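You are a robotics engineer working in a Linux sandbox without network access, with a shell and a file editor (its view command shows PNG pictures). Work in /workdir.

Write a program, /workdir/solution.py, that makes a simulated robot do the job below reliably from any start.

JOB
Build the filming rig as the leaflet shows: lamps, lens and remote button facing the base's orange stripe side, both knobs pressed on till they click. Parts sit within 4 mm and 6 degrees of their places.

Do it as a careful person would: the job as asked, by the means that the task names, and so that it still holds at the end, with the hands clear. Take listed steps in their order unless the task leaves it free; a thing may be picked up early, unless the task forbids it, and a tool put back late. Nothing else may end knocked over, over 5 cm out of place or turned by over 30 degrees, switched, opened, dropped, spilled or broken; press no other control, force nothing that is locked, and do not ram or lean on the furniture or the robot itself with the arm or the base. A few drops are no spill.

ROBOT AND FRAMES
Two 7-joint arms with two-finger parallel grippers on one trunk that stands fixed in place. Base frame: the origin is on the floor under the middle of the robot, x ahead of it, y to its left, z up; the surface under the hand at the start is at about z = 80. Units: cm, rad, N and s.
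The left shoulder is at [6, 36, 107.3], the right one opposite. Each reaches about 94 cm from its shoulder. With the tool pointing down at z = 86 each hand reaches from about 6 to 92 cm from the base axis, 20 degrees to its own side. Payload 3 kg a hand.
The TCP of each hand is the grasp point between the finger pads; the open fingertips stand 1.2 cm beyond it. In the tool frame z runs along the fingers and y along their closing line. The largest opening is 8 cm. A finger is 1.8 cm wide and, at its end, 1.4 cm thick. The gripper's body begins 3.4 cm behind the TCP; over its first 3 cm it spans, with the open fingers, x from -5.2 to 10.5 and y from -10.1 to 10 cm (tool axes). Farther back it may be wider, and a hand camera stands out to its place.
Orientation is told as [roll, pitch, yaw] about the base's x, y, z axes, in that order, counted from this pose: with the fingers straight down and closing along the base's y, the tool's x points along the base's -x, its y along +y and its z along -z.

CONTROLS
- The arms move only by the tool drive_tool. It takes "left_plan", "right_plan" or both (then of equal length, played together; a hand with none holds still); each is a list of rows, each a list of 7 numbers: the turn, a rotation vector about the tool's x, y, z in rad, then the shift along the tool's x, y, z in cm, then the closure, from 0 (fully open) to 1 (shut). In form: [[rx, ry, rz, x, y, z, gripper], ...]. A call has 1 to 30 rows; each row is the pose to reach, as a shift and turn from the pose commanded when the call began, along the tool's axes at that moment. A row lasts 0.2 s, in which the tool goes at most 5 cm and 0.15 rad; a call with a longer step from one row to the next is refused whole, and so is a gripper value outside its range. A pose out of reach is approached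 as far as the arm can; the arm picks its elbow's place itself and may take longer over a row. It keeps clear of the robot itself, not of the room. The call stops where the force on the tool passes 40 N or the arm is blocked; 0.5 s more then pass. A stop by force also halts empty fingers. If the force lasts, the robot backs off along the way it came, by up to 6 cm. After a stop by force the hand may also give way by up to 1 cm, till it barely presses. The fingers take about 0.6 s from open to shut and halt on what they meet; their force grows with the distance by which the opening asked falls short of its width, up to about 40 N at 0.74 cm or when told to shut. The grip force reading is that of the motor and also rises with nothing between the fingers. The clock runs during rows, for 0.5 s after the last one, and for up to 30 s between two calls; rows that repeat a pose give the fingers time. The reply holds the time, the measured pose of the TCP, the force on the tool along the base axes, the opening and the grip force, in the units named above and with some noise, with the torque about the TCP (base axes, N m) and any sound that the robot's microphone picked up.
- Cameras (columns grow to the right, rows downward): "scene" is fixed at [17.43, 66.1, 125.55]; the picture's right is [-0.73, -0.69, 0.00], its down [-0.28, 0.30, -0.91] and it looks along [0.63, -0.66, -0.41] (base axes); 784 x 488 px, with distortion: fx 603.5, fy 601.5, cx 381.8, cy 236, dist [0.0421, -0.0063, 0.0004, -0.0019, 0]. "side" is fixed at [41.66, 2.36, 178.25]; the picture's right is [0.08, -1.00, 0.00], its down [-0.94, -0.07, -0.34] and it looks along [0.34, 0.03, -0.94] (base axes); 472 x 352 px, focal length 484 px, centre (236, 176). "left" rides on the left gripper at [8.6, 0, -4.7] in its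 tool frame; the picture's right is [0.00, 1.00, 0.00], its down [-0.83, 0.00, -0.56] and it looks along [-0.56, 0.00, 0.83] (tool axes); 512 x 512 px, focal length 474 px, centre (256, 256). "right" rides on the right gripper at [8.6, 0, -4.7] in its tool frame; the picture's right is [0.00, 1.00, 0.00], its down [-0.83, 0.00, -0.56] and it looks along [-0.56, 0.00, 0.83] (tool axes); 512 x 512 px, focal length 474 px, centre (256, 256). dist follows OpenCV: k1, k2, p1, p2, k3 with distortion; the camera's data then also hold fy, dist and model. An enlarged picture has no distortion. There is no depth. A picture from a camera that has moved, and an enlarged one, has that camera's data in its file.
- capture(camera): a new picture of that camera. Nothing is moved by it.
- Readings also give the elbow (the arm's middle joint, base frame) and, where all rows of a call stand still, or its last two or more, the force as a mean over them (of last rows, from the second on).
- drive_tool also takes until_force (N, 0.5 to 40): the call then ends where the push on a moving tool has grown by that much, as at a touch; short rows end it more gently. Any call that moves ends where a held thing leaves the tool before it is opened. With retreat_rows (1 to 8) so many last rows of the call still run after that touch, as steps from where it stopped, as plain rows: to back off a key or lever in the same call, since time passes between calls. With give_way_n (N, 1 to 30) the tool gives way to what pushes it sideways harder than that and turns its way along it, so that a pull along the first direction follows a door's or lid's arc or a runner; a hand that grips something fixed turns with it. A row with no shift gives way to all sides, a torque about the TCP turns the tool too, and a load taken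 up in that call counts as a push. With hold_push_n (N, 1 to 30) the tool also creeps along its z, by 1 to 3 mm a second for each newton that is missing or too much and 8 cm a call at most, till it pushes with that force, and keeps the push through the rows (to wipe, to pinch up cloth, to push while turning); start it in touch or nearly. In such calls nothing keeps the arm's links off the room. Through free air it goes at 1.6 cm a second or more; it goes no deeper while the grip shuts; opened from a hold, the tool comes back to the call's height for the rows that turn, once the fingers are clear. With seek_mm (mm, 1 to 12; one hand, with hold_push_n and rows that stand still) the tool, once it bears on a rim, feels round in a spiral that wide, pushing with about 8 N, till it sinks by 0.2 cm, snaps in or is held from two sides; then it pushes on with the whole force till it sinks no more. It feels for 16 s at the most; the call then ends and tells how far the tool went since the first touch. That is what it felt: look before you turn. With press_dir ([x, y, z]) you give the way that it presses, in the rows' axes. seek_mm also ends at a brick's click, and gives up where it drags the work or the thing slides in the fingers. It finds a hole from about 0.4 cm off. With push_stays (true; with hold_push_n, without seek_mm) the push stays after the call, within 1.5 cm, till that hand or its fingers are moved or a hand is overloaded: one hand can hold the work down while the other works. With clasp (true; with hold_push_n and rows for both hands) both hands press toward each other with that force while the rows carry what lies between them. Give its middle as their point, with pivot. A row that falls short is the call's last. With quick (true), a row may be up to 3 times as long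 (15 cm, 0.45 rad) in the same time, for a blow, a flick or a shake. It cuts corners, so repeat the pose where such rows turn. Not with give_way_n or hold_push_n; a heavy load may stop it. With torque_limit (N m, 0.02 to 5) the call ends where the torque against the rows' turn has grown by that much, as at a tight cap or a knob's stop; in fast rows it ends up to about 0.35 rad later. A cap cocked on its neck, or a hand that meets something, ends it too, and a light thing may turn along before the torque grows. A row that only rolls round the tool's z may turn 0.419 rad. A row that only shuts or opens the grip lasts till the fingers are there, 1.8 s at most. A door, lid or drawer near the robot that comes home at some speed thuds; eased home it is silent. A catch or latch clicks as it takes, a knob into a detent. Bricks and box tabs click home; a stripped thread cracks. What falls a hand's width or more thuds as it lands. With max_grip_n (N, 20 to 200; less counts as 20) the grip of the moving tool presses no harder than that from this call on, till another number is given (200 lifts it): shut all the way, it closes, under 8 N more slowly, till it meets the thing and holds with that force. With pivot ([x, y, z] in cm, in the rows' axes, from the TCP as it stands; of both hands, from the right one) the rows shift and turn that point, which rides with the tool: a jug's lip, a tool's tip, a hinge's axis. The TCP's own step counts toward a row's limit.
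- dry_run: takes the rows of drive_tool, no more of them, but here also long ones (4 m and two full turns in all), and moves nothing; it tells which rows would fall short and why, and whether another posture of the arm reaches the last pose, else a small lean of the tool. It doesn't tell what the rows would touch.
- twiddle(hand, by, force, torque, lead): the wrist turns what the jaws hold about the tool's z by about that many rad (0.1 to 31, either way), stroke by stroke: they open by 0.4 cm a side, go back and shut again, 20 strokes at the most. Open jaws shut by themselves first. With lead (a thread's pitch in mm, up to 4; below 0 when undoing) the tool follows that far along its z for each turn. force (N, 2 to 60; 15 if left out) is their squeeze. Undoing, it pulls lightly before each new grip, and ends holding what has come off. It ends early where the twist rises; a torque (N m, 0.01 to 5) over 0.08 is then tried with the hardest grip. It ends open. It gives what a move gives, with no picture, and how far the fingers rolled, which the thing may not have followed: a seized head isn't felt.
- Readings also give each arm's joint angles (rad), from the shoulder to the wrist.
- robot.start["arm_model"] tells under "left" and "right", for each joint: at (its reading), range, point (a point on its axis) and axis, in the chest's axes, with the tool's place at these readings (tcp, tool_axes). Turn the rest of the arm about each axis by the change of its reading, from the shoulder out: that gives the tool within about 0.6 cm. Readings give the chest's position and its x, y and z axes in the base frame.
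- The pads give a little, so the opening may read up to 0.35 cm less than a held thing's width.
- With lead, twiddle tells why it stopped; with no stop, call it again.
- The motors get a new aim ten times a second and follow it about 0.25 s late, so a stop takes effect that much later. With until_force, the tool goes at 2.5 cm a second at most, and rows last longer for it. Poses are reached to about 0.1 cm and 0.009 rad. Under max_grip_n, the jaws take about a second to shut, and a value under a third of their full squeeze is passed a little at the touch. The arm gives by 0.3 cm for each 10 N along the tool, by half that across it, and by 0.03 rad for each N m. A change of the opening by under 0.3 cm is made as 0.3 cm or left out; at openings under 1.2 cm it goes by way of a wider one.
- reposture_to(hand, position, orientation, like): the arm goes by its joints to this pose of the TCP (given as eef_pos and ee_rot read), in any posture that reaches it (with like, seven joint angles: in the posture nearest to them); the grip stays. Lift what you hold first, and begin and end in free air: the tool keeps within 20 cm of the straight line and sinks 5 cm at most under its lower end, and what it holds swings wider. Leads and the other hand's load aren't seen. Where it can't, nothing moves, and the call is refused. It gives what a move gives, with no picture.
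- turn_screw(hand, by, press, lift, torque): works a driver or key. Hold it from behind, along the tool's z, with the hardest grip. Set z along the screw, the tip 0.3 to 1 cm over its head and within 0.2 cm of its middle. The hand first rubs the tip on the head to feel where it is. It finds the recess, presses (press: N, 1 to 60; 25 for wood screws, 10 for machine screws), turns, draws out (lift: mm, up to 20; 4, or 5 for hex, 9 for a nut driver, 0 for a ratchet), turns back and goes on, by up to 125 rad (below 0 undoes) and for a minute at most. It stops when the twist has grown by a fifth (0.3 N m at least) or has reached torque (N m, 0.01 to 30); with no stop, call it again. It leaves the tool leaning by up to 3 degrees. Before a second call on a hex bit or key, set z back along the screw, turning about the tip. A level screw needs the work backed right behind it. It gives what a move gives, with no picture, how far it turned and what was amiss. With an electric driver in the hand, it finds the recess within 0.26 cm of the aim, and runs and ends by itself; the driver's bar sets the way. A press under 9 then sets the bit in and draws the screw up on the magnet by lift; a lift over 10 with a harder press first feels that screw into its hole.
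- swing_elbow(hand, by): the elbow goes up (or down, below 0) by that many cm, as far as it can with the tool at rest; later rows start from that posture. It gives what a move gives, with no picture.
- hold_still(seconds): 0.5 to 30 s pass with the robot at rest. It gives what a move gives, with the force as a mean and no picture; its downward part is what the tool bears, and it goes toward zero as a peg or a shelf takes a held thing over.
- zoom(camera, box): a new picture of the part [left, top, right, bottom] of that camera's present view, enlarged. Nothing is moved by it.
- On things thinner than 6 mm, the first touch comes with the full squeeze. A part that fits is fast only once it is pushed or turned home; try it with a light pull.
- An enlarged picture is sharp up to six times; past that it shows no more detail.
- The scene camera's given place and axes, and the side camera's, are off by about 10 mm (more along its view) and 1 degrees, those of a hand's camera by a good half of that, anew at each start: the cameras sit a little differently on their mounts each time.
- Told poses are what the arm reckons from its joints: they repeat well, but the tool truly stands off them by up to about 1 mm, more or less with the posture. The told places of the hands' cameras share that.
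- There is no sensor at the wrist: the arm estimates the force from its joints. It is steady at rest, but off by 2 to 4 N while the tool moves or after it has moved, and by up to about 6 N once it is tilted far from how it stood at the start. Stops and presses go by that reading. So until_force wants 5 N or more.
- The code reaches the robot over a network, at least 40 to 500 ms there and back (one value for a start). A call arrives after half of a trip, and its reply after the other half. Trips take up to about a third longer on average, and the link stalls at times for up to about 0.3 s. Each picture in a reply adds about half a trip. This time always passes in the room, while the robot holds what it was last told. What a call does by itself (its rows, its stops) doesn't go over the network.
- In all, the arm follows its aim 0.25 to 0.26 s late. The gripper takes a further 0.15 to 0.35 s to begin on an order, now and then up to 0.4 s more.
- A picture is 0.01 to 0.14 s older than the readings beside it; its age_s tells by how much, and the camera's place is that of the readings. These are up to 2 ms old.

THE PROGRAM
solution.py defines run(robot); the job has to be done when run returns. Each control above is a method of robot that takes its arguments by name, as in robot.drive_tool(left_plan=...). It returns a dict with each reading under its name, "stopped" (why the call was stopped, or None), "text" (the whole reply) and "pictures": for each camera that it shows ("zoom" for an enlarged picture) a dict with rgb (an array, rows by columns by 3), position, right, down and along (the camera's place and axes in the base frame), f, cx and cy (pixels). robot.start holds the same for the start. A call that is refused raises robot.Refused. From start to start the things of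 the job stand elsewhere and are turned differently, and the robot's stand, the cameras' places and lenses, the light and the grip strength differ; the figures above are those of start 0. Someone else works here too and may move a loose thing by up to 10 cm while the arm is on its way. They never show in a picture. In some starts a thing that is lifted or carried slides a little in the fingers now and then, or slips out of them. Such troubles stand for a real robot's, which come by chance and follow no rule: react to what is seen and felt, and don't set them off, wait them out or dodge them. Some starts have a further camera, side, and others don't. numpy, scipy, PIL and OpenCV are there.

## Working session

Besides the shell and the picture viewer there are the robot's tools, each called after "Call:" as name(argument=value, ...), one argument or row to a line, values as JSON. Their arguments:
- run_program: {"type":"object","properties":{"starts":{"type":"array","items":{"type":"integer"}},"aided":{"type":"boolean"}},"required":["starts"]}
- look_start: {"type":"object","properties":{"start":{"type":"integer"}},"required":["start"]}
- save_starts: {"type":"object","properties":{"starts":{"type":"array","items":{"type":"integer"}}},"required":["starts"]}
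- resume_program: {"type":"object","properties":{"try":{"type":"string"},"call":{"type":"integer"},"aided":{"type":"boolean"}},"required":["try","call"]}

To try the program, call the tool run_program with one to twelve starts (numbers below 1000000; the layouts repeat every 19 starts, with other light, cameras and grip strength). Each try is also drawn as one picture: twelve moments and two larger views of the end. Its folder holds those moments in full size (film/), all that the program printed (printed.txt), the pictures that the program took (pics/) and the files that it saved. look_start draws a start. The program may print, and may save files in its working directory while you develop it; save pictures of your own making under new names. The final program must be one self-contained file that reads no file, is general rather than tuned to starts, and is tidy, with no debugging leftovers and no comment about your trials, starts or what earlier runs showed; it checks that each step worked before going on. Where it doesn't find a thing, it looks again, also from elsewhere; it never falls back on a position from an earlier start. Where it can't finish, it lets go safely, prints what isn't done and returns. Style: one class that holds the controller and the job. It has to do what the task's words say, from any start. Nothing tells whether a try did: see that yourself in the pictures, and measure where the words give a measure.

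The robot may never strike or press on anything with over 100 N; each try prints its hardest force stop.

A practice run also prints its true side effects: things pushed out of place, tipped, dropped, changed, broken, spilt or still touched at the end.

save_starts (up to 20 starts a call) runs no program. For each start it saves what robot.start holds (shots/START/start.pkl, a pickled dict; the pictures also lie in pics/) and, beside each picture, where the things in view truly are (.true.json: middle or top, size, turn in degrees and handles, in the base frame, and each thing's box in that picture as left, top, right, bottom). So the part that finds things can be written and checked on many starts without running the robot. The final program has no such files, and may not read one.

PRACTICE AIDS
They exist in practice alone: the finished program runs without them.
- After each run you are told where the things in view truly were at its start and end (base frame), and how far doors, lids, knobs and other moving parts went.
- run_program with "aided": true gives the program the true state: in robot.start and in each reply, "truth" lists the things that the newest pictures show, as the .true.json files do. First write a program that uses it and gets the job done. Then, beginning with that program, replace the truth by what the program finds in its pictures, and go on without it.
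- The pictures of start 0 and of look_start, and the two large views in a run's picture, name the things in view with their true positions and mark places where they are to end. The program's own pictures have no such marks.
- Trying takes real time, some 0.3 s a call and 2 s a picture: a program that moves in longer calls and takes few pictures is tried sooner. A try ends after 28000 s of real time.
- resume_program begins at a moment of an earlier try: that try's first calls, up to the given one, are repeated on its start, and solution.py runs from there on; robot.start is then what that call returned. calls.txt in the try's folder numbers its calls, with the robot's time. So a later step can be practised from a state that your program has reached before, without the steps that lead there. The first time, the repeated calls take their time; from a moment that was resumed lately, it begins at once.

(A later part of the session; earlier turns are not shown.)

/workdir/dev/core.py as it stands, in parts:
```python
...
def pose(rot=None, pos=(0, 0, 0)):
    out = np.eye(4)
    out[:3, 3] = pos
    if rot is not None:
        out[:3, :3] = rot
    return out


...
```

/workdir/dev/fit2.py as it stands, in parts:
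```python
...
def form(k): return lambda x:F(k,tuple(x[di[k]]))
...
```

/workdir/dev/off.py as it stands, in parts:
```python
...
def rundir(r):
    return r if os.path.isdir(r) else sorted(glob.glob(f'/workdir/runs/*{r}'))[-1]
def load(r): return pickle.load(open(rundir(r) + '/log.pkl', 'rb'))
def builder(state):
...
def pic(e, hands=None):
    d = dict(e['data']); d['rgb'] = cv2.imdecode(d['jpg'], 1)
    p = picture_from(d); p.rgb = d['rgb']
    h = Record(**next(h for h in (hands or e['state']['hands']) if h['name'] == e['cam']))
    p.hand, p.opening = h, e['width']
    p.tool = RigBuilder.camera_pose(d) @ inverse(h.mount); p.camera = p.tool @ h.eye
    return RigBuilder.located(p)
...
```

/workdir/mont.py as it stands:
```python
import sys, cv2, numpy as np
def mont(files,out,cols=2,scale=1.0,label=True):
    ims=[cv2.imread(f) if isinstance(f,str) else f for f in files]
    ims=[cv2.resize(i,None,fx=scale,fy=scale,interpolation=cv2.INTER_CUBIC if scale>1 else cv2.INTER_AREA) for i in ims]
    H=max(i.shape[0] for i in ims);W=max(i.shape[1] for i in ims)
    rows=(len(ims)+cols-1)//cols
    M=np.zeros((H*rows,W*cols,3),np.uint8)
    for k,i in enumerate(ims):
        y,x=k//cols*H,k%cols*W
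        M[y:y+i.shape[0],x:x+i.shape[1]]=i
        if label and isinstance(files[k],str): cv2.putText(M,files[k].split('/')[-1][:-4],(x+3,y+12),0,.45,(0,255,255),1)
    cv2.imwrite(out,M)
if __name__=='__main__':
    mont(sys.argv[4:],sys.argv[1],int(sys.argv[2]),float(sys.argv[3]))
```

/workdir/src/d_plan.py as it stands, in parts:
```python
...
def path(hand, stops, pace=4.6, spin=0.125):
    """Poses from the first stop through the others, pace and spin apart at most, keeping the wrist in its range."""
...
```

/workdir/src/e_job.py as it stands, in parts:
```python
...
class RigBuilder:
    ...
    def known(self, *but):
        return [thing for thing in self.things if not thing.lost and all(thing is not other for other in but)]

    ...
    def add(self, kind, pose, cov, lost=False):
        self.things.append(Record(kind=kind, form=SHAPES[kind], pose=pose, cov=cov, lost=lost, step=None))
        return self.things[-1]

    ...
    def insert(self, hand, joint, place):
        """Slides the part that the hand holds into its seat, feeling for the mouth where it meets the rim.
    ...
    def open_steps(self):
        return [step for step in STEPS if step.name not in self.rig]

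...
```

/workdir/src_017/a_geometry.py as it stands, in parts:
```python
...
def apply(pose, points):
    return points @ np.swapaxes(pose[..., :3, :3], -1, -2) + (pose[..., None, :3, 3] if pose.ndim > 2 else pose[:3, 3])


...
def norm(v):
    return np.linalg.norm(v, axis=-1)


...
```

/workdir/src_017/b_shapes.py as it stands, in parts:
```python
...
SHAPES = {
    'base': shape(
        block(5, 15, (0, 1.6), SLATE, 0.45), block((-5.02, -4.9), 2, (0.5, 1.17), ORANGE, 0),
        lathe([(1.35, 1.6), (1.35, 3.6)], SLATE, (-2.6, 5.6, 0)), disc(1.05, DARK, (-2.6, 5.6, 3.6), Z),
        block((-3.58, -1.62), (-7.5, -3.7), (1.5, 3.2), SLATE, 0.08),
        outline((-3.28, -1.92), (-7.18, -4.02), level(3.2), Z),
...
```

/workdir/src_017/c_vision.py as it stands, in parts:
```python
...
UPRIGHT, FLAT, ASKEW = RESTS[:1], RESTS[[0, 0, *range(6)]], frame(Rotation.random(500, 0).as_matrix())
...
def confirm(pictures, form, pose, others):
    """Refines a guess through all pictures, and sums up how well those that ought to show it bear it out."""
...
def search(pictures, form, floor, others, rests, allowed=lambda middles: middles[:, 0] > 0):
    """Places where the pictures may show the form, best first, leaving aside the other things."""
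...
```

View /workdir/runs/018_start4/film.png

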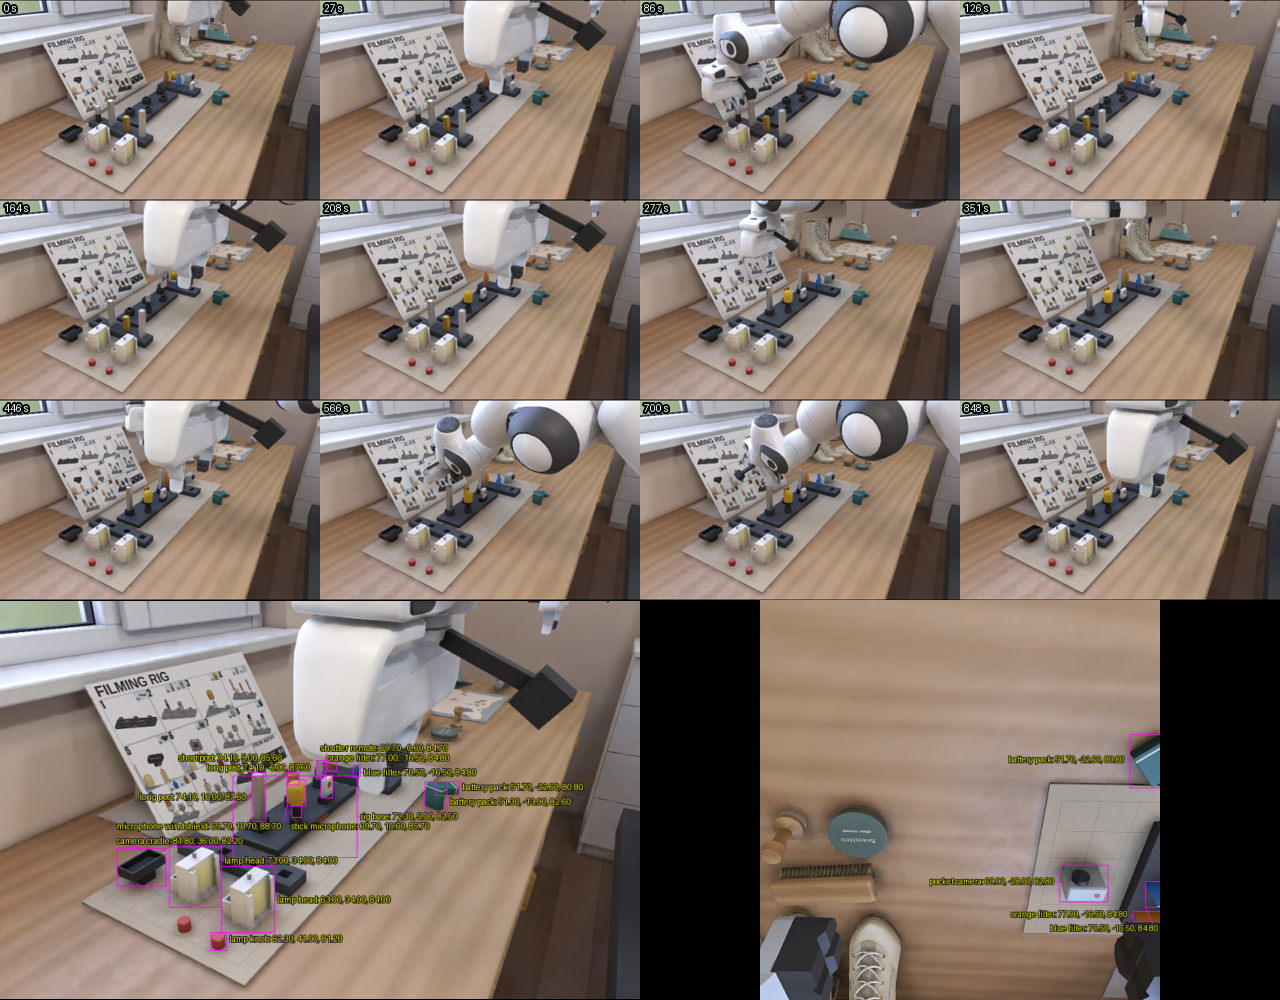

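```bash
cd /workdir && cat > dev/finds.py <<'E'
"""replays the search for lost parts on logged pictures"""
import sys,re; sys.path.insert(0,'/workdir/dev')
from off import *
NAMES={'base':'rig base','lamp':'lamp head','battery':'battery pack'}
def events(run):
    last=None
    for l in open(rundir(run)+'/trace.txt'):
        m=re.search(r'\] picture (\d+)',l)
        if m: last=int(m[1])
        m=re.search(r'FOUND (.*?) \[',l)
        if m: yield m[1],last
def error(e,kind,pose):
    tr=e['truth']; tr=tr['things'] if isinstance(tr,dict) else tr
    m=apply(pose,SHAPES[kind].middle); c=[norm(m-x['centre']) for x in tr if NAMES.get(kind,kind) in x['name'] and not (kind=='microphone' and 'wind' in x['name'])]
    return min(c,default=99)
if __name__=='__main__':
  for run in sys.argv[1:]:
    L=load(run); seen=set()
    old=[pic(e,L['end']['hands']) for e in L['log'][:12]]; start=builder(L['log'][12]['state'])
    for kind,i in events(run):
        if list(seen).count(kind)>1 or sum(k==kind for k,_ in seen)>1: continue
        seen.add((kind,i))
        e=L['log'][i]; b=builder(e['state']); P=[pic(x,L['end']['hands']) for x in L['log'][i-1:i+1]]
        pl=[p for h,r in ((0,FLAT),(1.8,FLAT),(0,ASKEW),(1.5,ASKEW)) for p in search(P,SHAPES[kind],b.floor+h,b.known(),r,b.in_front)]
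        for st in b.open_steps():
            if st.kind==kind and st.parent in b.rig: pl.append(confirm(P,SHAPES[kind],b.rig[st.parent].pose@st.seat,b.known()))
        pl.sort(key=lambda p:-p.evidence); out=[]; mids=[]
        for p in pl:
            m=apply(p.pose,p.form.middle)
            if len(out)<4 and all(norm(m-x)>1 for x in mids):
                mids.append(m); o=confirm(old,p.form,p.pose,[t for t in start.known() if t.kind!=kind])
                out.append(f"{'T' if error(e,kind,p.pose)<.6 else 'f'} q{p.quality:.2f} e{p.evidence:.0f} old{o.quality:.2f}")
        print(run[4:],i,f'{kind:13s}',' | '.join(out),flush=True)
E
export OMP_NUM_THREADS=1; (timeout 570 python3 dev/finds.py 018_start4 018_start8 018_start1 017_start2 & timeout 570 python3 dev/finds.py 018_start5 018_start17 017_start0; wait) | sort -k1,1 -k2,2n
```

```text
start0 28 long post     T q0.78 e107 old0.13 | f q0.61 e66 old0.32 | f q0.55 e60 old0.28 | f q0.59 e57 old0.07
start1 36 long post     T q0.68 e74 old0.62 | f q0.59 e67 old0.50 | f q0.62 e67 old0.44 | f q0.55 e59 old0.20
start1 50 camera        T q0.62 e100 old0.03 | f q0.57 e43 old0.31 | f q0.48 e28 old0.20 | f q0.43 e28 old0.21
start1 55 camera        f q0.55 e59 old0.24 | f q0.48 e41 old0.26 | f q0.47 e40 old0.28 | f q0.46 e37 old0.28
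start1 64 lamp          T q0.52 e155 old0.64 | f q0.35 e31 old0.18 | f q0.34 e28 old0.18 | f q0.35 e28 old0.15
start1 84 battery       T q0.73 e96 old0.00 | f q0.35 e16 old0.00 | f q0.00 e0 old0.05
start1 105 knob          f q0.79 e52 old0.79 | f q0.41 e13 old0.18 | f q0.33 e6 old0.15 | f q0.00 e0 old0.02
start17 16 microphone    T q0.47 e34 old0.04 | f q0.53 e34 old0.37 | f q0.43 e24 old0.20 | f q0.47 e24 old0.25
start17 22 microphone    T q0.56 e47 old0.04 | f q0.49 e43 old0.41 | f q0.49 e42 old0.33 | f q0.47 e35 old0.33
start17 46 short post    T q0.75 e86 old0.01 | f q0.02 e-24 old0.02
start17 81 battery       T q0.78 e110 old0.75 | f q0.40 e23 old0.31 | f q0.36 e3 old0.24 | f q0.00 e0 old0.04
start17 90 battery       T q0.79 e115 old0.01 | f q0.51 e51 old0.01 | f q0.35 e14 old0.04 | f q0.33 e10 old0.00
start17 102 orange filter T q0.70 e81 old0.07 | f q0.34 e13 old0.13 | f q0.35 e10 old0.08 | f q0.32 e7 old0.10
start17 106 orange filter T q0.69 e94 old0.07 | f q0.38 e25 old0.10 | f q0.33 e9 old0.09 | f q0.27 e3 old0.05
start2 44 camera        T q0.76 e98 old0.07 | f q0.46 e42 old0.21 | f q0.47 e39 old0.15 | f q0.49 e36 old0.10
start2 48 camera        T q0.72 e88 old0.06 | f q0.53 e44 old0.23 | f q0.52 e41 old0.28 | f q0.48 e41 old0.23
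start4 16 microphone    T q0.72 e82 old0.06 | f q0.48 e41 old0.41 | f q0.45 e34 old0.36 | f q0.45 e28 old0.07
start4 41 long post     T q0.75 e79 old0.09 | f q0.58 e62 old0.40 | f q0.52 e55 old0.54 | f q0.51 e49 old0.50
start4 45 long post     f q0.77 e102 old0.48 | f q0.74 e91 old0.49 | f q0.74 e90 old0.44 | f q0.54 e57 old0.26
start5 16 microphone    T q0.54 e52 old0.02 | f q0.49 e43 old0.26 | f q0.46 e37 old0.32 | f q0.47 e36 old0.22
start5 22 microphone    T q0.56 e58 old0.00 | f q0.48 e25 old0.16 | f q0.51 e23 old0.18 | f q0.42 e21 old0.32
start5 35 windshield    T q0.78 e74 old0.01 | f q0.35 e11 old0.01 | f q0.01 e-29 old0.01
start5 55 short post    T q0.66 e70 old0.01 | f q0.43 e21 old0.02 | f q0.40 e18 old0.03 | f q0.02 e-25 old0.01
start5 75 short post    f q0.29 e3 old0.12 | f q0.29 e3 old0.05 | f q0.24 e3 old0.03 | f q0.27 e2 old0.21
start5 112 orange filter T q0.62 e76 old0.04 | f q0.34 e15 old0.02 | f q0.24 e1 old0.01 | f q0.00 e0 old0.02
start5 128 orange filter f q0.33 e10 old0.01 | f q0.29 e4 old0.01 | f q0.28 e4 old0.01 | f q0.28 e3 old0.01
start8 20 remote        f q0.68 e69 old0.39 | f q0.65 e67 old0.32 | T q0.74 e66 old0.06 | f q0.66 e62 old0.37
start8 23 remote        f q0.67 e67 old0.32 | f q0.66 e65 old0.22 | f q0.61 e62 old0.29 | f q0.65 e58 old0.31
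start8 83 long post     f q0.73 e100 old0.23 | f q0.71 e96 old0.43 | f q0.71 e95 old0.31 | f q0.77 e89 old0.23
start8 104 lamp          T q0.68 e189 old0.07 | f q0.40 e64 old0.24 | f q0.40 e53 old0.24 | f q0.35 e51 old0.24
start8 120 battery       T q0.72 e92 old0.00 | f q0.43 e29 old0.01 | f q0.00 e0 old0.06
start8 141 knob          f q0.79 e52 old0.00 | f q0.39 e12 old0.00 | f q0.04 e-7 old0.03
```

```bash
cd /workdir && grep -E "c27[1-4]\]" runs/018_start4/trace.txt | grep -v "  obs" | cut -c1-230; grep -n "stopped in row" runs/018_start4/trace.txt | tail -3 | cut -c1-220; sed -n 272,275p runs/018_start4/calls.txt | cut -c1-200; python3 dev/off.py 018_start4 "41 66" /tmp/o.png 1.2 2
```

```text
[ 742.4 c271] picture 83
[ 742.4 c271]   trk base True err [ 0.13 -0.1  -0.1 ] tilt 0/0
[ 742.4 c271]   trk base True err [ 0.05 -0.02 -0.1 ] tilt 0/0
[ 742.4 c271]   trk remote True err [0.09 0.03 0.06] tilt 0/0
[ 742.4 c271]   trk remote True err [ 0.03 -0.02  0.06] tilt 0/1
[ 742.4 c271]   trk windshield True err [ 0.13 -0.06 -0.01] tilt 0/1
[ 742.4 c271]   trk windshield True err [ 0.04 -0.11 -0.04] tilt 0/1
[ 742.4 c271]   trk long post True err [ 0.12 -0.06 -0.1 ] tilt 0/0
[ 742.4 c271]   trk long post True err [ 0.11 -0.06 -0.11] tilt 0/0
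[ 742.4 c271]   trk short post True err [ 0.12 -0.08 -0.18] tilt 0/0
[ 742.4 c271]   trk short post True err [ 0.08 -0.02 -0.18] tilt 0/0
[ 742.4 c271] INSPECTED open ['left post', 'cradle', 'camera'] lost []
[ 742.4 c271] < recover 
[ 742.4 c272] PLAN left post left cost 5.5 w1.58  [0.7 0.  9.3] [-37. -24.] 67 4.1 -> [-34.  -0.] -90 12.2 cpu 2.4
[ 742.4 c273] drive l 17  [83.63, 9.34, 95.44] F [1.0, -2.4, 5.6] w 2.85 j [0.0, 0.8, 0.4, 1.4, 0.5, 0.5, 1.0] stopped in row 16 (left hand): the force on the to
[ 753.1 c273] EXC in take RuntimeError('the left hand was stopped on its way')
[ 753.1 c273] EXC in advance RuntimeError('the left hand was stopped on its way')
[ 753.1 c274] drive l 9 {'until_force': 20} [82.21, 11.53, 98.35] F [3.3, -0.9, 0.2] w 2.85 j [-0.1, 0.7, 0.4, 1.5, 0.5, 0.5, 1.0] 
791:[ 788.3 c287] drive l 17  [83.46, 9.31, 96.03] F [0.7, -2.4, 2.0] w 2.88 j [-0.2, 0.9, 0.7, 1.4, 0.1, 0.4, 1.2] stopped in row 16 (left hand): the force on the to
825:[ 810.3 c294] drive l 17  [83.71, 9.23, 95.47] F [2.0, -2.4, 4.5] w 2.85 j [-0.3, 1.0, 0.8, 1.4, -0.1, 0.4, 1.3] stopped in row 16 (left hand): the force on the to
859:[ 833.0 c301] drive l 17  [83.59, 9.27, 95.49] F [-1.2, -1.0, 4.1] w 2.85 j [-0.3, 1.0, 0.9, 1.4, -0.3, 0.4, 1.5] stopped in row 16 (left hand): the force on the to
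272 748.4 s dry_run
273 753.1 s drive_tool
274 755.6 s drive_tool
275 760.7 s drive_tool
```

View /tmp/o.png

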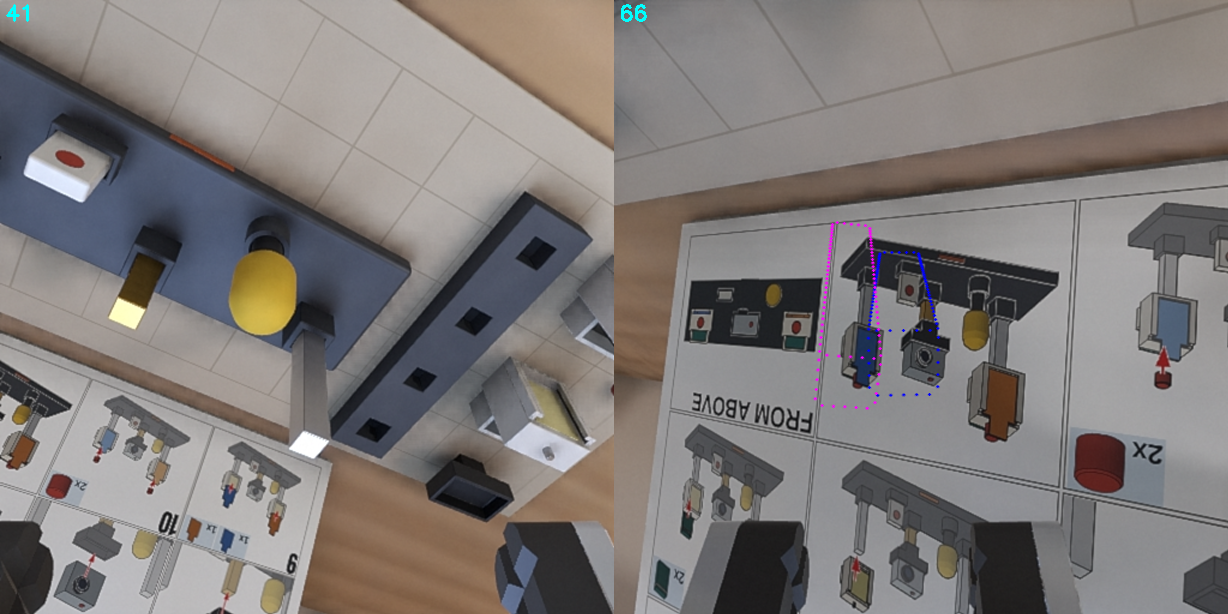

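```bash
cd /workdir && wc -l src/*.py dev/*.py && cat build.sh && cat src/a_geometry.py src/b_shapes.py
```

```text
    88 src/a_geometry.py
   212 src/b_shapes.py
   289 src/c_vision.py
   206 src/d_plan.py
   686 src/e_job.py
    45 dev/ba.py
   182 dev/core.py
    36 dev/dropgen.py
    24 dev/droptest.py
    22 dev/edgeq.py
    39 dev/exp_wind.py
    33 dev/finds.py
    15 dev/fit1.py
    31 dev/fit2.py
    31 dev/fit3.py
   117 dev/harness.py
    36 dev/kin.py
    56 dev/lib.py
    10 dev/lm.py
    39 dev/models.py
    56 dev/off.py
    29 dev/simplan.py
     9 dev/sv.py
    33 dev/t1.py
     9 dev/t2.py
    15 dev/t3.py
    12 dev/t4.py
    26 dev/t5.py
    31 dev/t6.py
     7 dev/t7.py
    14 dev/tri.py
    23 dev/vt.py
  2461 total
#!/bin/bash
# ./build.sh final | ./build.sh [number or list of steps whose part the harness lets fall]
cd /workdir
cat src/[a-e]_*.py > solution.py
[ "$1" = final ] || sed "s/DROPSPEC/${1:-0}/" dev/harness.py >> solution.py
python3 -c "import ast;ast.parse(open('solution.py').read())" && wc -l solution.py
"""Builds the filming rig with two arms, guided by the hand cameras.

Every part is known by its shape. Its pose is found by fitting that shape's edges and colours to pictures. A search
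over grasps then picks a hand and a grip that reach both the part and its seat without touching anything else.
Units are cm, rad and N. A part's frame has its origin under its middle, z up, and its front toward -x.
"""
import itertools
import re
from types import SimpleNamespace as Record

import cv2
import numpy as np
from numpy.linalg import inv as inverse
from scipy.optimize import least_squares
from scipy.spatial.transform import Rotation

X, Y, Z = np.eye(3)
CORNERS = np.array(list(itertools.product((-1, 1), repeat=3)))


# ---------------------------------------------------------------- geometry

def frame(rotation=np.eye(3), position=(0, 0, 0)):
    """A 4 x 4 pose, or a stack of them."""
    out = np.zeros(np.broadcast_shapes(np.shape(rotation)[:-2], np.shape(position)[:-1]) + (4, 4))
    out[..., :3, :3], out[..., :3, 3], out[..., 3, 3] = rotation, position, 1
    return out


def shift(vector):
    return frame(position=vector)


def turn(vector):
    vector = np.asarray(vector, float)
    return frame(Rotation.from_rotvec(vector.reshape(-1, 3)).as_matrix().reshape(vector.shape + (3,)))


def apply(pose, points):
    return points @ np.swapaxes(pose[..., :3, :3], -1, -2) + (pose[..., None, :3, 3] if pose.ndim > 2 else pose[:3, 3])


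def nudge(pose, change):
    """Shifts a pose by change[:3] and turns it about its origin by change[3:], both along the outer axes."""
    return frame(turn(change[..., 3:6])[..., :3, :3] @ pose[..., :3, :3], pose[..., :3, 3] + change[..., :3])


def difference(pose, start):
    """The nudge that takes start to pose."""
    rotation = Rotation.from_matrix(pose[..., :3, :3] @ np.swapaxes(start[..., :3, :3], -1, -2))
    return np.concatenate([pose[..., :3, 3] - start[..., :3, 3], rotation.as_rotvec()], -1)


def close(pose, other, limit):
    """Are two poses within so many cm of each other, with a turn counted at an arm of 5 cm?"""
    return norm(difference(pose, other) * [1, 1, 1, 5, 5, 5]) < limit


def tipping(start, end):
    """The rotation vector that takes one direction to another the shortest way."""
    return unit(np.cross(start, end)) * np.arccos(np.clip(dot(start, end), -1, 1))[..., None]


def doubt(position, rotation, lever=(0, 0, 0)):
    """The covariance of a nudge, from its deviations; lever leads from the centre of turning to the origin."""
    root = np.diag(np.r_[np.broadcast_to(position, 3), np.broadcast_to(rotation, 3)]).astype(float)
    root[:3, 3:] = np.cross(root[3:, 3:], lever).T
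    return root @ root.T


def norm(v):
    return np.linalg.norm(v, axis=-1)


def unit(v):
    return v / (norm(v)[..., None] + 1e-12)


def dot(a, b):
    return (a * b).sum(-1)


def between(a, b, step):
    """The middles of equal stretches from a to b, each about step long."""
    count = max(1, round(np.linalg.norm(np.subtract(b, a)) / step))
    return a + np.multiply.outer((np.arange(count) + 0.5) / count, np.subtract(b, a))


# ---------------------------------------------------------------- shapes
# A piece lists edge samples (point, tangent, the two faces' normals, bevel radius), flank samples of round pieces
# (point on the axis, axis, radius, outward slope, side), skin samples (point, normal, colour) and a solid box.

RED, TEAL, YELLOW, BLUE, ORANGE, GOLD, PALE, SILVER, DARK, SLATE, CREAM = range(11)
COLOUR_RANGES = np.array([  # from and to, of log(red / green), log(blue / green) and log(brightness / 100)
    [0.4, 1.3, -0.3, 0.3, -1, 1], [-1, -0.2, -0.25, 0.2, -1.2, 1], [0.03, 0.33, -1.6, -0.55, -0.6, 1],
    [-1, -0.25, 0.3, 0.9, -1, 1], [0.37, 0.9, -1.3, -0.35, -1, 1], [0, 0.33, -1, -0.35, -1.2, 1],
    [-0.12, 0.19, -0.3, 0.2, -0.25, 1], [-0.12, 0.17, -0.15, 0.2, -0.7, 1], [-0.17, 0.2, -0.15, 0.3, -3, -0.25],
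    [-0.17, 0.11, 0, 0.3, -3, 0.35], [-0.05, 0.22, -0.75, -0.22, -0.5, 1]])


def extent(*spans):
    """Middle and half size of a box; each span is (from, to) or a half size about zero."""
    low, high = np.array([(-s, s) if np.isscalar(s) else sorted(s) for s in spans], float).T
    return (low + high) / 2, (high - low) / 2


def line(a, b, normal, other=None, bevel=0.0, step=0.3):
    rest = np.r_[unit(np.subtract(b, a)), normal, normal if other is None else other, bevel]
    return [np.r_[p, rest] for p in between(a, b, max(step, norm(np.subtract(b, a)) / 30))]


def block(x, y, z, colour, bevel=0.04):
    middle, half = extent(x, y, z)
    inner, edges, skin = half - bevel, [], []
    for k, sign in itertools.product(range(3), (-1, 1)):
        along, a, b = np.roll(np.eye(3), -k, 0) * [[1], [sign], [1]]
        for side in (-b, b):
            centre = middle + (a + side) * inner
            edges += line(centre - along * inner, centre + along * inner, a, side, bevel)
        for p, q in itertools.product(*(between(-d * inner, d * inner, max(0.5, d @ half / 5)) for d in (along, b))):
            skin.append(np.r_[middle + a * half + p + q, a, colour])
    return Record(edges=edges, flanks=[], skin=skin, solids=[np.r_[middle, half]])


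def outline(x, y, z, normal):
    """The rim of a square hole or the border of a flat mark; the span along normal is a single level."""
    middle, half = extent(x, y, z)
    a, b = np.diag(half)[half > 0]
    corners = middle + np.array([a + b, a - b, -a - b, b - a, a + b])
    edges = sum((line(p, q, normal) for p, q in zip(corners, corners[1:])), [])
    return Record(edges=edges, flanks=[], skin=[], solids=[])


def lathe(profile, colour, at=(0, 0, 0), axis=Z, smooth=False):
    """A solid of revolution; the (radius, height) profile runs from its foot to its top."""
    profile = np.array([(0, profile[0][1]), *profile, (0, profile[-1][1])], float)
    normals = unit(np.diff(profile, axis=0))[:, ::-1] * [1, -1]
    count = int(np.clip(24 * profile[:, 0].max(), 12, 32))
    spokes = turn(np.outer(np.arange(count) * 2 * np.pi / count, axis))[:, :3, :3] @ Y
    edges, flanks, skin = [], [], []
    for (r, h), a, b in zip(profile[1:], normals, normals[1:]):
        edges += [np.r_[at + r * s + h * axis, np.cross(axis, s), a[0] * s + a[1] * axis, b[0] * s + b[1] * axis,
                        -1e-6 * smooth] for s in spokes]
    for a, b, n in zip(profile, profile[1:], normals):
        skin += [np.r_[at + r * s + h * axis, n[0] * s + n[1] * axis, colour]
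                 for r, h in between(a, b, 0.6) for s in spokes[::2] if norm(b - a) > 0.25]
        if n[0] > 0.3:
            flanks += [np.r_[at + h * axis, axis, r, n, side] for r, h in between(a, b, 0.3) for side in (-1, 1)]
    low, high = profile[[0, -1], 1]
    half = np.where(axis, (high - low) / 2, profile[:, 0].max())
    return Record(edges=edges, flanks=flanks, skin=skin, solids=[np.r_[at + axis * (low + high) / 2, half]])


def disc(radius, colour, at, axis):
    """A round mark: a button, or the mouth of a round hole."""
    return lathe([(radius, -0.02), (radius, 0.01)], colour, at, axis, smooth=True)


def shape(*pieces):
    """Joins pieces, leaving out the seams between flush blocks; each sample gets the number of its solid."""
    edges, flanks, skin, solids = [], [], [], []
    for piece in pieces:
        solids += piece.solids
        for rows, more in ((edges, piece.edges), (flanks, piece.flanks), (skin, piece.skin)):
            rows += [np.r_[row, len(solids) - 1] for row in more]
    edges, solids = np.array(edges), np.array(solids)
    a, b, bevel = edges[:, 6:9], edges[:, 9:12], edges[:, 12:13]
    past_a, past_b, past_both = (within(solids, edges[:, :3] + bevel * (a + b) + 0.05 * way)
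                                 for way in (a - b, b - a, a + b))
    seam = (past_a | past_b) & ~past_both & (bevel[:, 0] > 0)
    return bounded(solids, edges=edges[~seam], flanks=np.reshape(flanks, (-1, 11)), skin=np.array(skin), aspects=None)


def within(solids, points):
    return (np.abs(points[..., None, :] - solids[:, :3]) < solids[:, 3:]).all(-1).any(-1)


def bounded(solids, **more):
    low, high = (solids[:, :3] - solids[:, 3:]).min(0), (solids[:, :3] + solids[:, 3:]).max(0)
    return Record(solids=solids, middle=(low + high) / 2, half=(high - low) / 2, **more)


def boxes(*spans):
    """A form that is only ever kept clear of."""
    return bounded(np.array([np.concatenate(extent(*span)) for span in spans]))


def level(z):
    return z, z


def fingertips(opening):
    """The fingers' ends, with the edges that the hand's own camera sees, in the tool's frame."""
    pieces = []
    for side in (-1, 1):
        inside, seam, outside = side * (opening / 2 + np.array([0.25, 0.92, 1.43]))
        pad = block(0.9, (inside, seam), (-0.62, 0.9), DARK)
        shell = block(0.9, (seam, outside), (-0.62, 0.9), SILVER)
        ends = (([0.9, seam, -0.62], [0.9, seam, 0.9]), ([0.7, inside, 1.08], [0.7, seam, 1.08]),
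                ([0.9, inside, -0.62], [0.9, seam, -0.62]))
        pad.edges = [row for a, b in ends for row in line(a, b, X, -X, step=0.1)]
        shell.edges = line([0.9, outside, -0.62], [0.9, outside, 0.6], X, -X, step=0.2)
        pieces += [pad, shell]
    return shape(*pieces)


def finger_boxes(narrow, wide):
    """The room that the fingers sweep between two openings, in the tool's frame."""
    return [(x, (side * (narrow / 2 + inner), side * (wide / 2 + outer)), z) for side in (-1, 1)
            for x, inner, outer, z in ((0.9, 0, 1.45, (-0.65, 0.9)), (0.7, 0, 1.45, (0.9, 1.15)),
                                       (1.05, 0.6, 2.6, (-3.4, -0.65)))]


def hand_form(narrow, wide):
    """The fingers, the gripper's body, its socket, the camera with its stalk, and the wrist."""
    return boxes(*finger_boxes(narrow, wide), (2.3, 10.1, (-5, -3.4)), (3.2, 10.1, (-10, -5)),
                 ((-5.2, 0), 1.8, (-8.4, -4.4)), ((7.3, 11), 1.7, (-8.2, -4.2)), ((3, 9), 1, (-10, -6)),
                 (5.5, 5.5, (-15, -10)), (7, 7, (-27, -15)))


POST_SOCKETS = [(1.8, y) for y in (11, 0, -11)]
SHAPES = {
    'base': shape(
        block(5, 15, (0, 1.6), SLATE, 0.45), block((-5.02, -4.9), 2, (0.5, 1.17), ORANGE, 0),
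        lathe([(1.35, 1.6), (1.35, 3.6)], SLATE, (-2.6, 5.6, 0)), disc(1.05, DARK, (-2.6, 5.6, 3.6), Z),
        block((-3.58, -1.62), (-7.5, -3.7), (1.5, 3.2), SLATE, 0.08),
        outline((-3.28, -1.92), (-7.18, -4.02), level(3.2), Z),
        *[piece for x, y in POST_SOCKETS for piece in (
            block((x - 1.3, x + 1.3), (y - 1.3, y + 1.3), (1.5, 4), SLATE, 0.1),
            outline((x - 0.857, x + 0.857), (y - 0.857, y + 0.857), level(4), Z))]),
    'mat': shape(block(13.75, 39.45, (-0.5, 0), PALE)),
    'narrow rack': shape(block(11.5, 2.4, (0, 2), SLATE)),
    'wide rack': shape(block(9.5, 3.4, (0, 2), SLATE)),
    'microphone': shape(
        lathe([(0.9, 0), (0.9, 4.5)], DARK), lathe([(0.9, 4.5), (0.9, 6.9), (0.75, 7.3)], SILVER)),
    'remote': shape(block(0.6, 1.5, (0, 5.2), PALE, 0.2), disc(0.75, RED, (-0.63, 0, 3.8), -X)),
    'windshield': shape(
        lathe([(1.45, 0), (1.7, 0.4), (1.7, 2.8), (1.45, 3.6), (0.7, 4.1), (0.1, 4.2)], YELLOW, smooth=True),
        disc(1.05, DARK, (0, 0, 0), -Z)),
    'short post': shape(block(0.79, 0.79, (0, 7), GOLD)),
    'long post': shape(block(0.79, 0.79, (0, 11), SILVER)),
    'cradle': shape(
        block(1.8, 3.1, (1.9, 3.5), DARK, 0.07), outline(1.5, 2.8, level(3.5), Z),
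        block(1.29, 1.29, (0, 2), DARK, 0.08), outline(0.85, 0.85, level(0), -Z)),
    'camera': shape(
        block(1.39, 2.69, (0, 4.6), PALE, 0.33), disc(0.4, RED, (0, 1.4, 4.65), Z),
        lathe([(1.18, 1.39), (1.18, 2.18)], DARK, (0, -0.8, 3), -X)),
    'lamp': shape(
        block(1.3, 2.8, (0, 6.2), PALE, 0.1), outline(0.85, 0.85, level(0), -Z),
        block((1.2, 3.35), 2.3, (0, 2.8), PALE), outline((1.3, 3.03), 1.95, level(2.8), Z),
        lathe([(0.3, 6.2), (0.3, 6.85), (0.2, 7)], SILVER, (0.1, 0, 0)),
        block((-2.05, -1.3), 2, (0, 0.37), PALE), block((-1.34, -1.25), 2.1, (0.8, 5.75), CREAM, 0),
        *[block(x, side * np.array(y), (0, 5.8), PALE)
          for side in (-1, 1) for x, y in (((-2.05, -1.3), (2.4, 2.8)), ((-2.05, -1.73), (2, 2.4)))]),
    'battery': shape(block(0.8, 1.9, (0, 5.2), TEAL, 0.16), block(0.81, 1.91, (4.4, 4.8), PALE, 0)),
    'orange filter': shape(block(0.15, 2.34, (0, 5.6), ORANGE), block(0.15, 1.2, (5.5, 7.8), ORANGE)),
    'blue filter': shape(block(0.15, 2.34, (0, 5.6), BLUE), block(0.15, 1.2, (5.5, 7.8), BLUE)),
    'knob': shape(lathe([(0.9, 0), (0.9, 1.4), (0.8, 1.5)], RED), disc(0.42, DARK, (0, 0, 0), -Z)),
}


def hidden(points, eye, solids):
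    """For each point and each box (middle, half size): does the box hide the point from eye?"""
    ray = (eye - points)[:, None] + 1e-9
    middle, width = (solids[:, :3] - points[:, None]) / ray, np.abs(solids[:, 3:] / ray)
    enter, leave = (middle - width).max(2), (middle + width).min(2)
    return (leave - np.maximum(enter, 0) > 0.001) & (enter < 1)


def in_sight(form, eye, rows, weights):
    """The rows (point first, solid's number last) that weigh and that no other solid of the form hides."""
    rows, weights = rows[weights > 0.02], weights[weights > 0.02]
    clear = ~(hidden(rows[:, :3], eye, form.solids) & (rows[:, -1:] != np.arange(len(form.solids)))).any(1)
    return np.c_[rows[clear, :-1], weights[clear]]


def edges_seen(form, eye):
    """Rows of point, tangent and weight for the outlines and creases that show from eye."""
    e, f = form.edges, form.flanks
    point, a, b, bevel = e[:, :3], e[:, 6:9], e[:, 9:12], e[:, 12]
    fa, fb = dot(eye - point, a) - bevel, dot(eye - point, b) - bevel
    border = fa * fb < 0
    normal = unit(np.where(border[:, None], a * np.abs(fb)[:, None] + b * np.abs(fa)[:, None], a + b))
    crease = (fa > 0) * (bevel >= 0) * np.where(dot(a, b) > 0.99, 1, 0.5) / (1 + (180 * bevel / norm(eye - point)) ** 2)
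    axis, (radius, outward, upward, side) = f[:, 3:6], f[:, 6:10].T[..., None]
    height = dot(eye - f[:, :3], axis)[:, None]
    across = eye - f[:, :3] - height * axis
    cos = (radius - upward * height / outward) / (norm(across)[:, None] + 1e-9)
    spoke = cos * unit(across) + side * np.sqrt(np.clip(1 - cos ** 2, 0, 1)) * np.cross(axis, unit(across))
    rows = np.r_[np.c_[point + normal * bevel[:, None], e[:, 3:6], e[:, -1]],
                 np.c_[f[:, :3] + spoke * radius, axis * outward - spoke * upward, f[:, -1]]]
    return in_sight(form, eye, rows, np.r_[np.where(border, 1, crease), np.abs(cos[:, 0]) < 0.95])


def skin_seen(form, eye):
    """Rows of point, colour and weight for the faces that show from eye."""
    facing = dot(unit(eye - form.skin[:, :3]), form.skin[:, 3:6])
    return in_sight(form, eye, form.skin[:, [0, 1, 2, 6, 7]], facing * (facing > 0.2))
```

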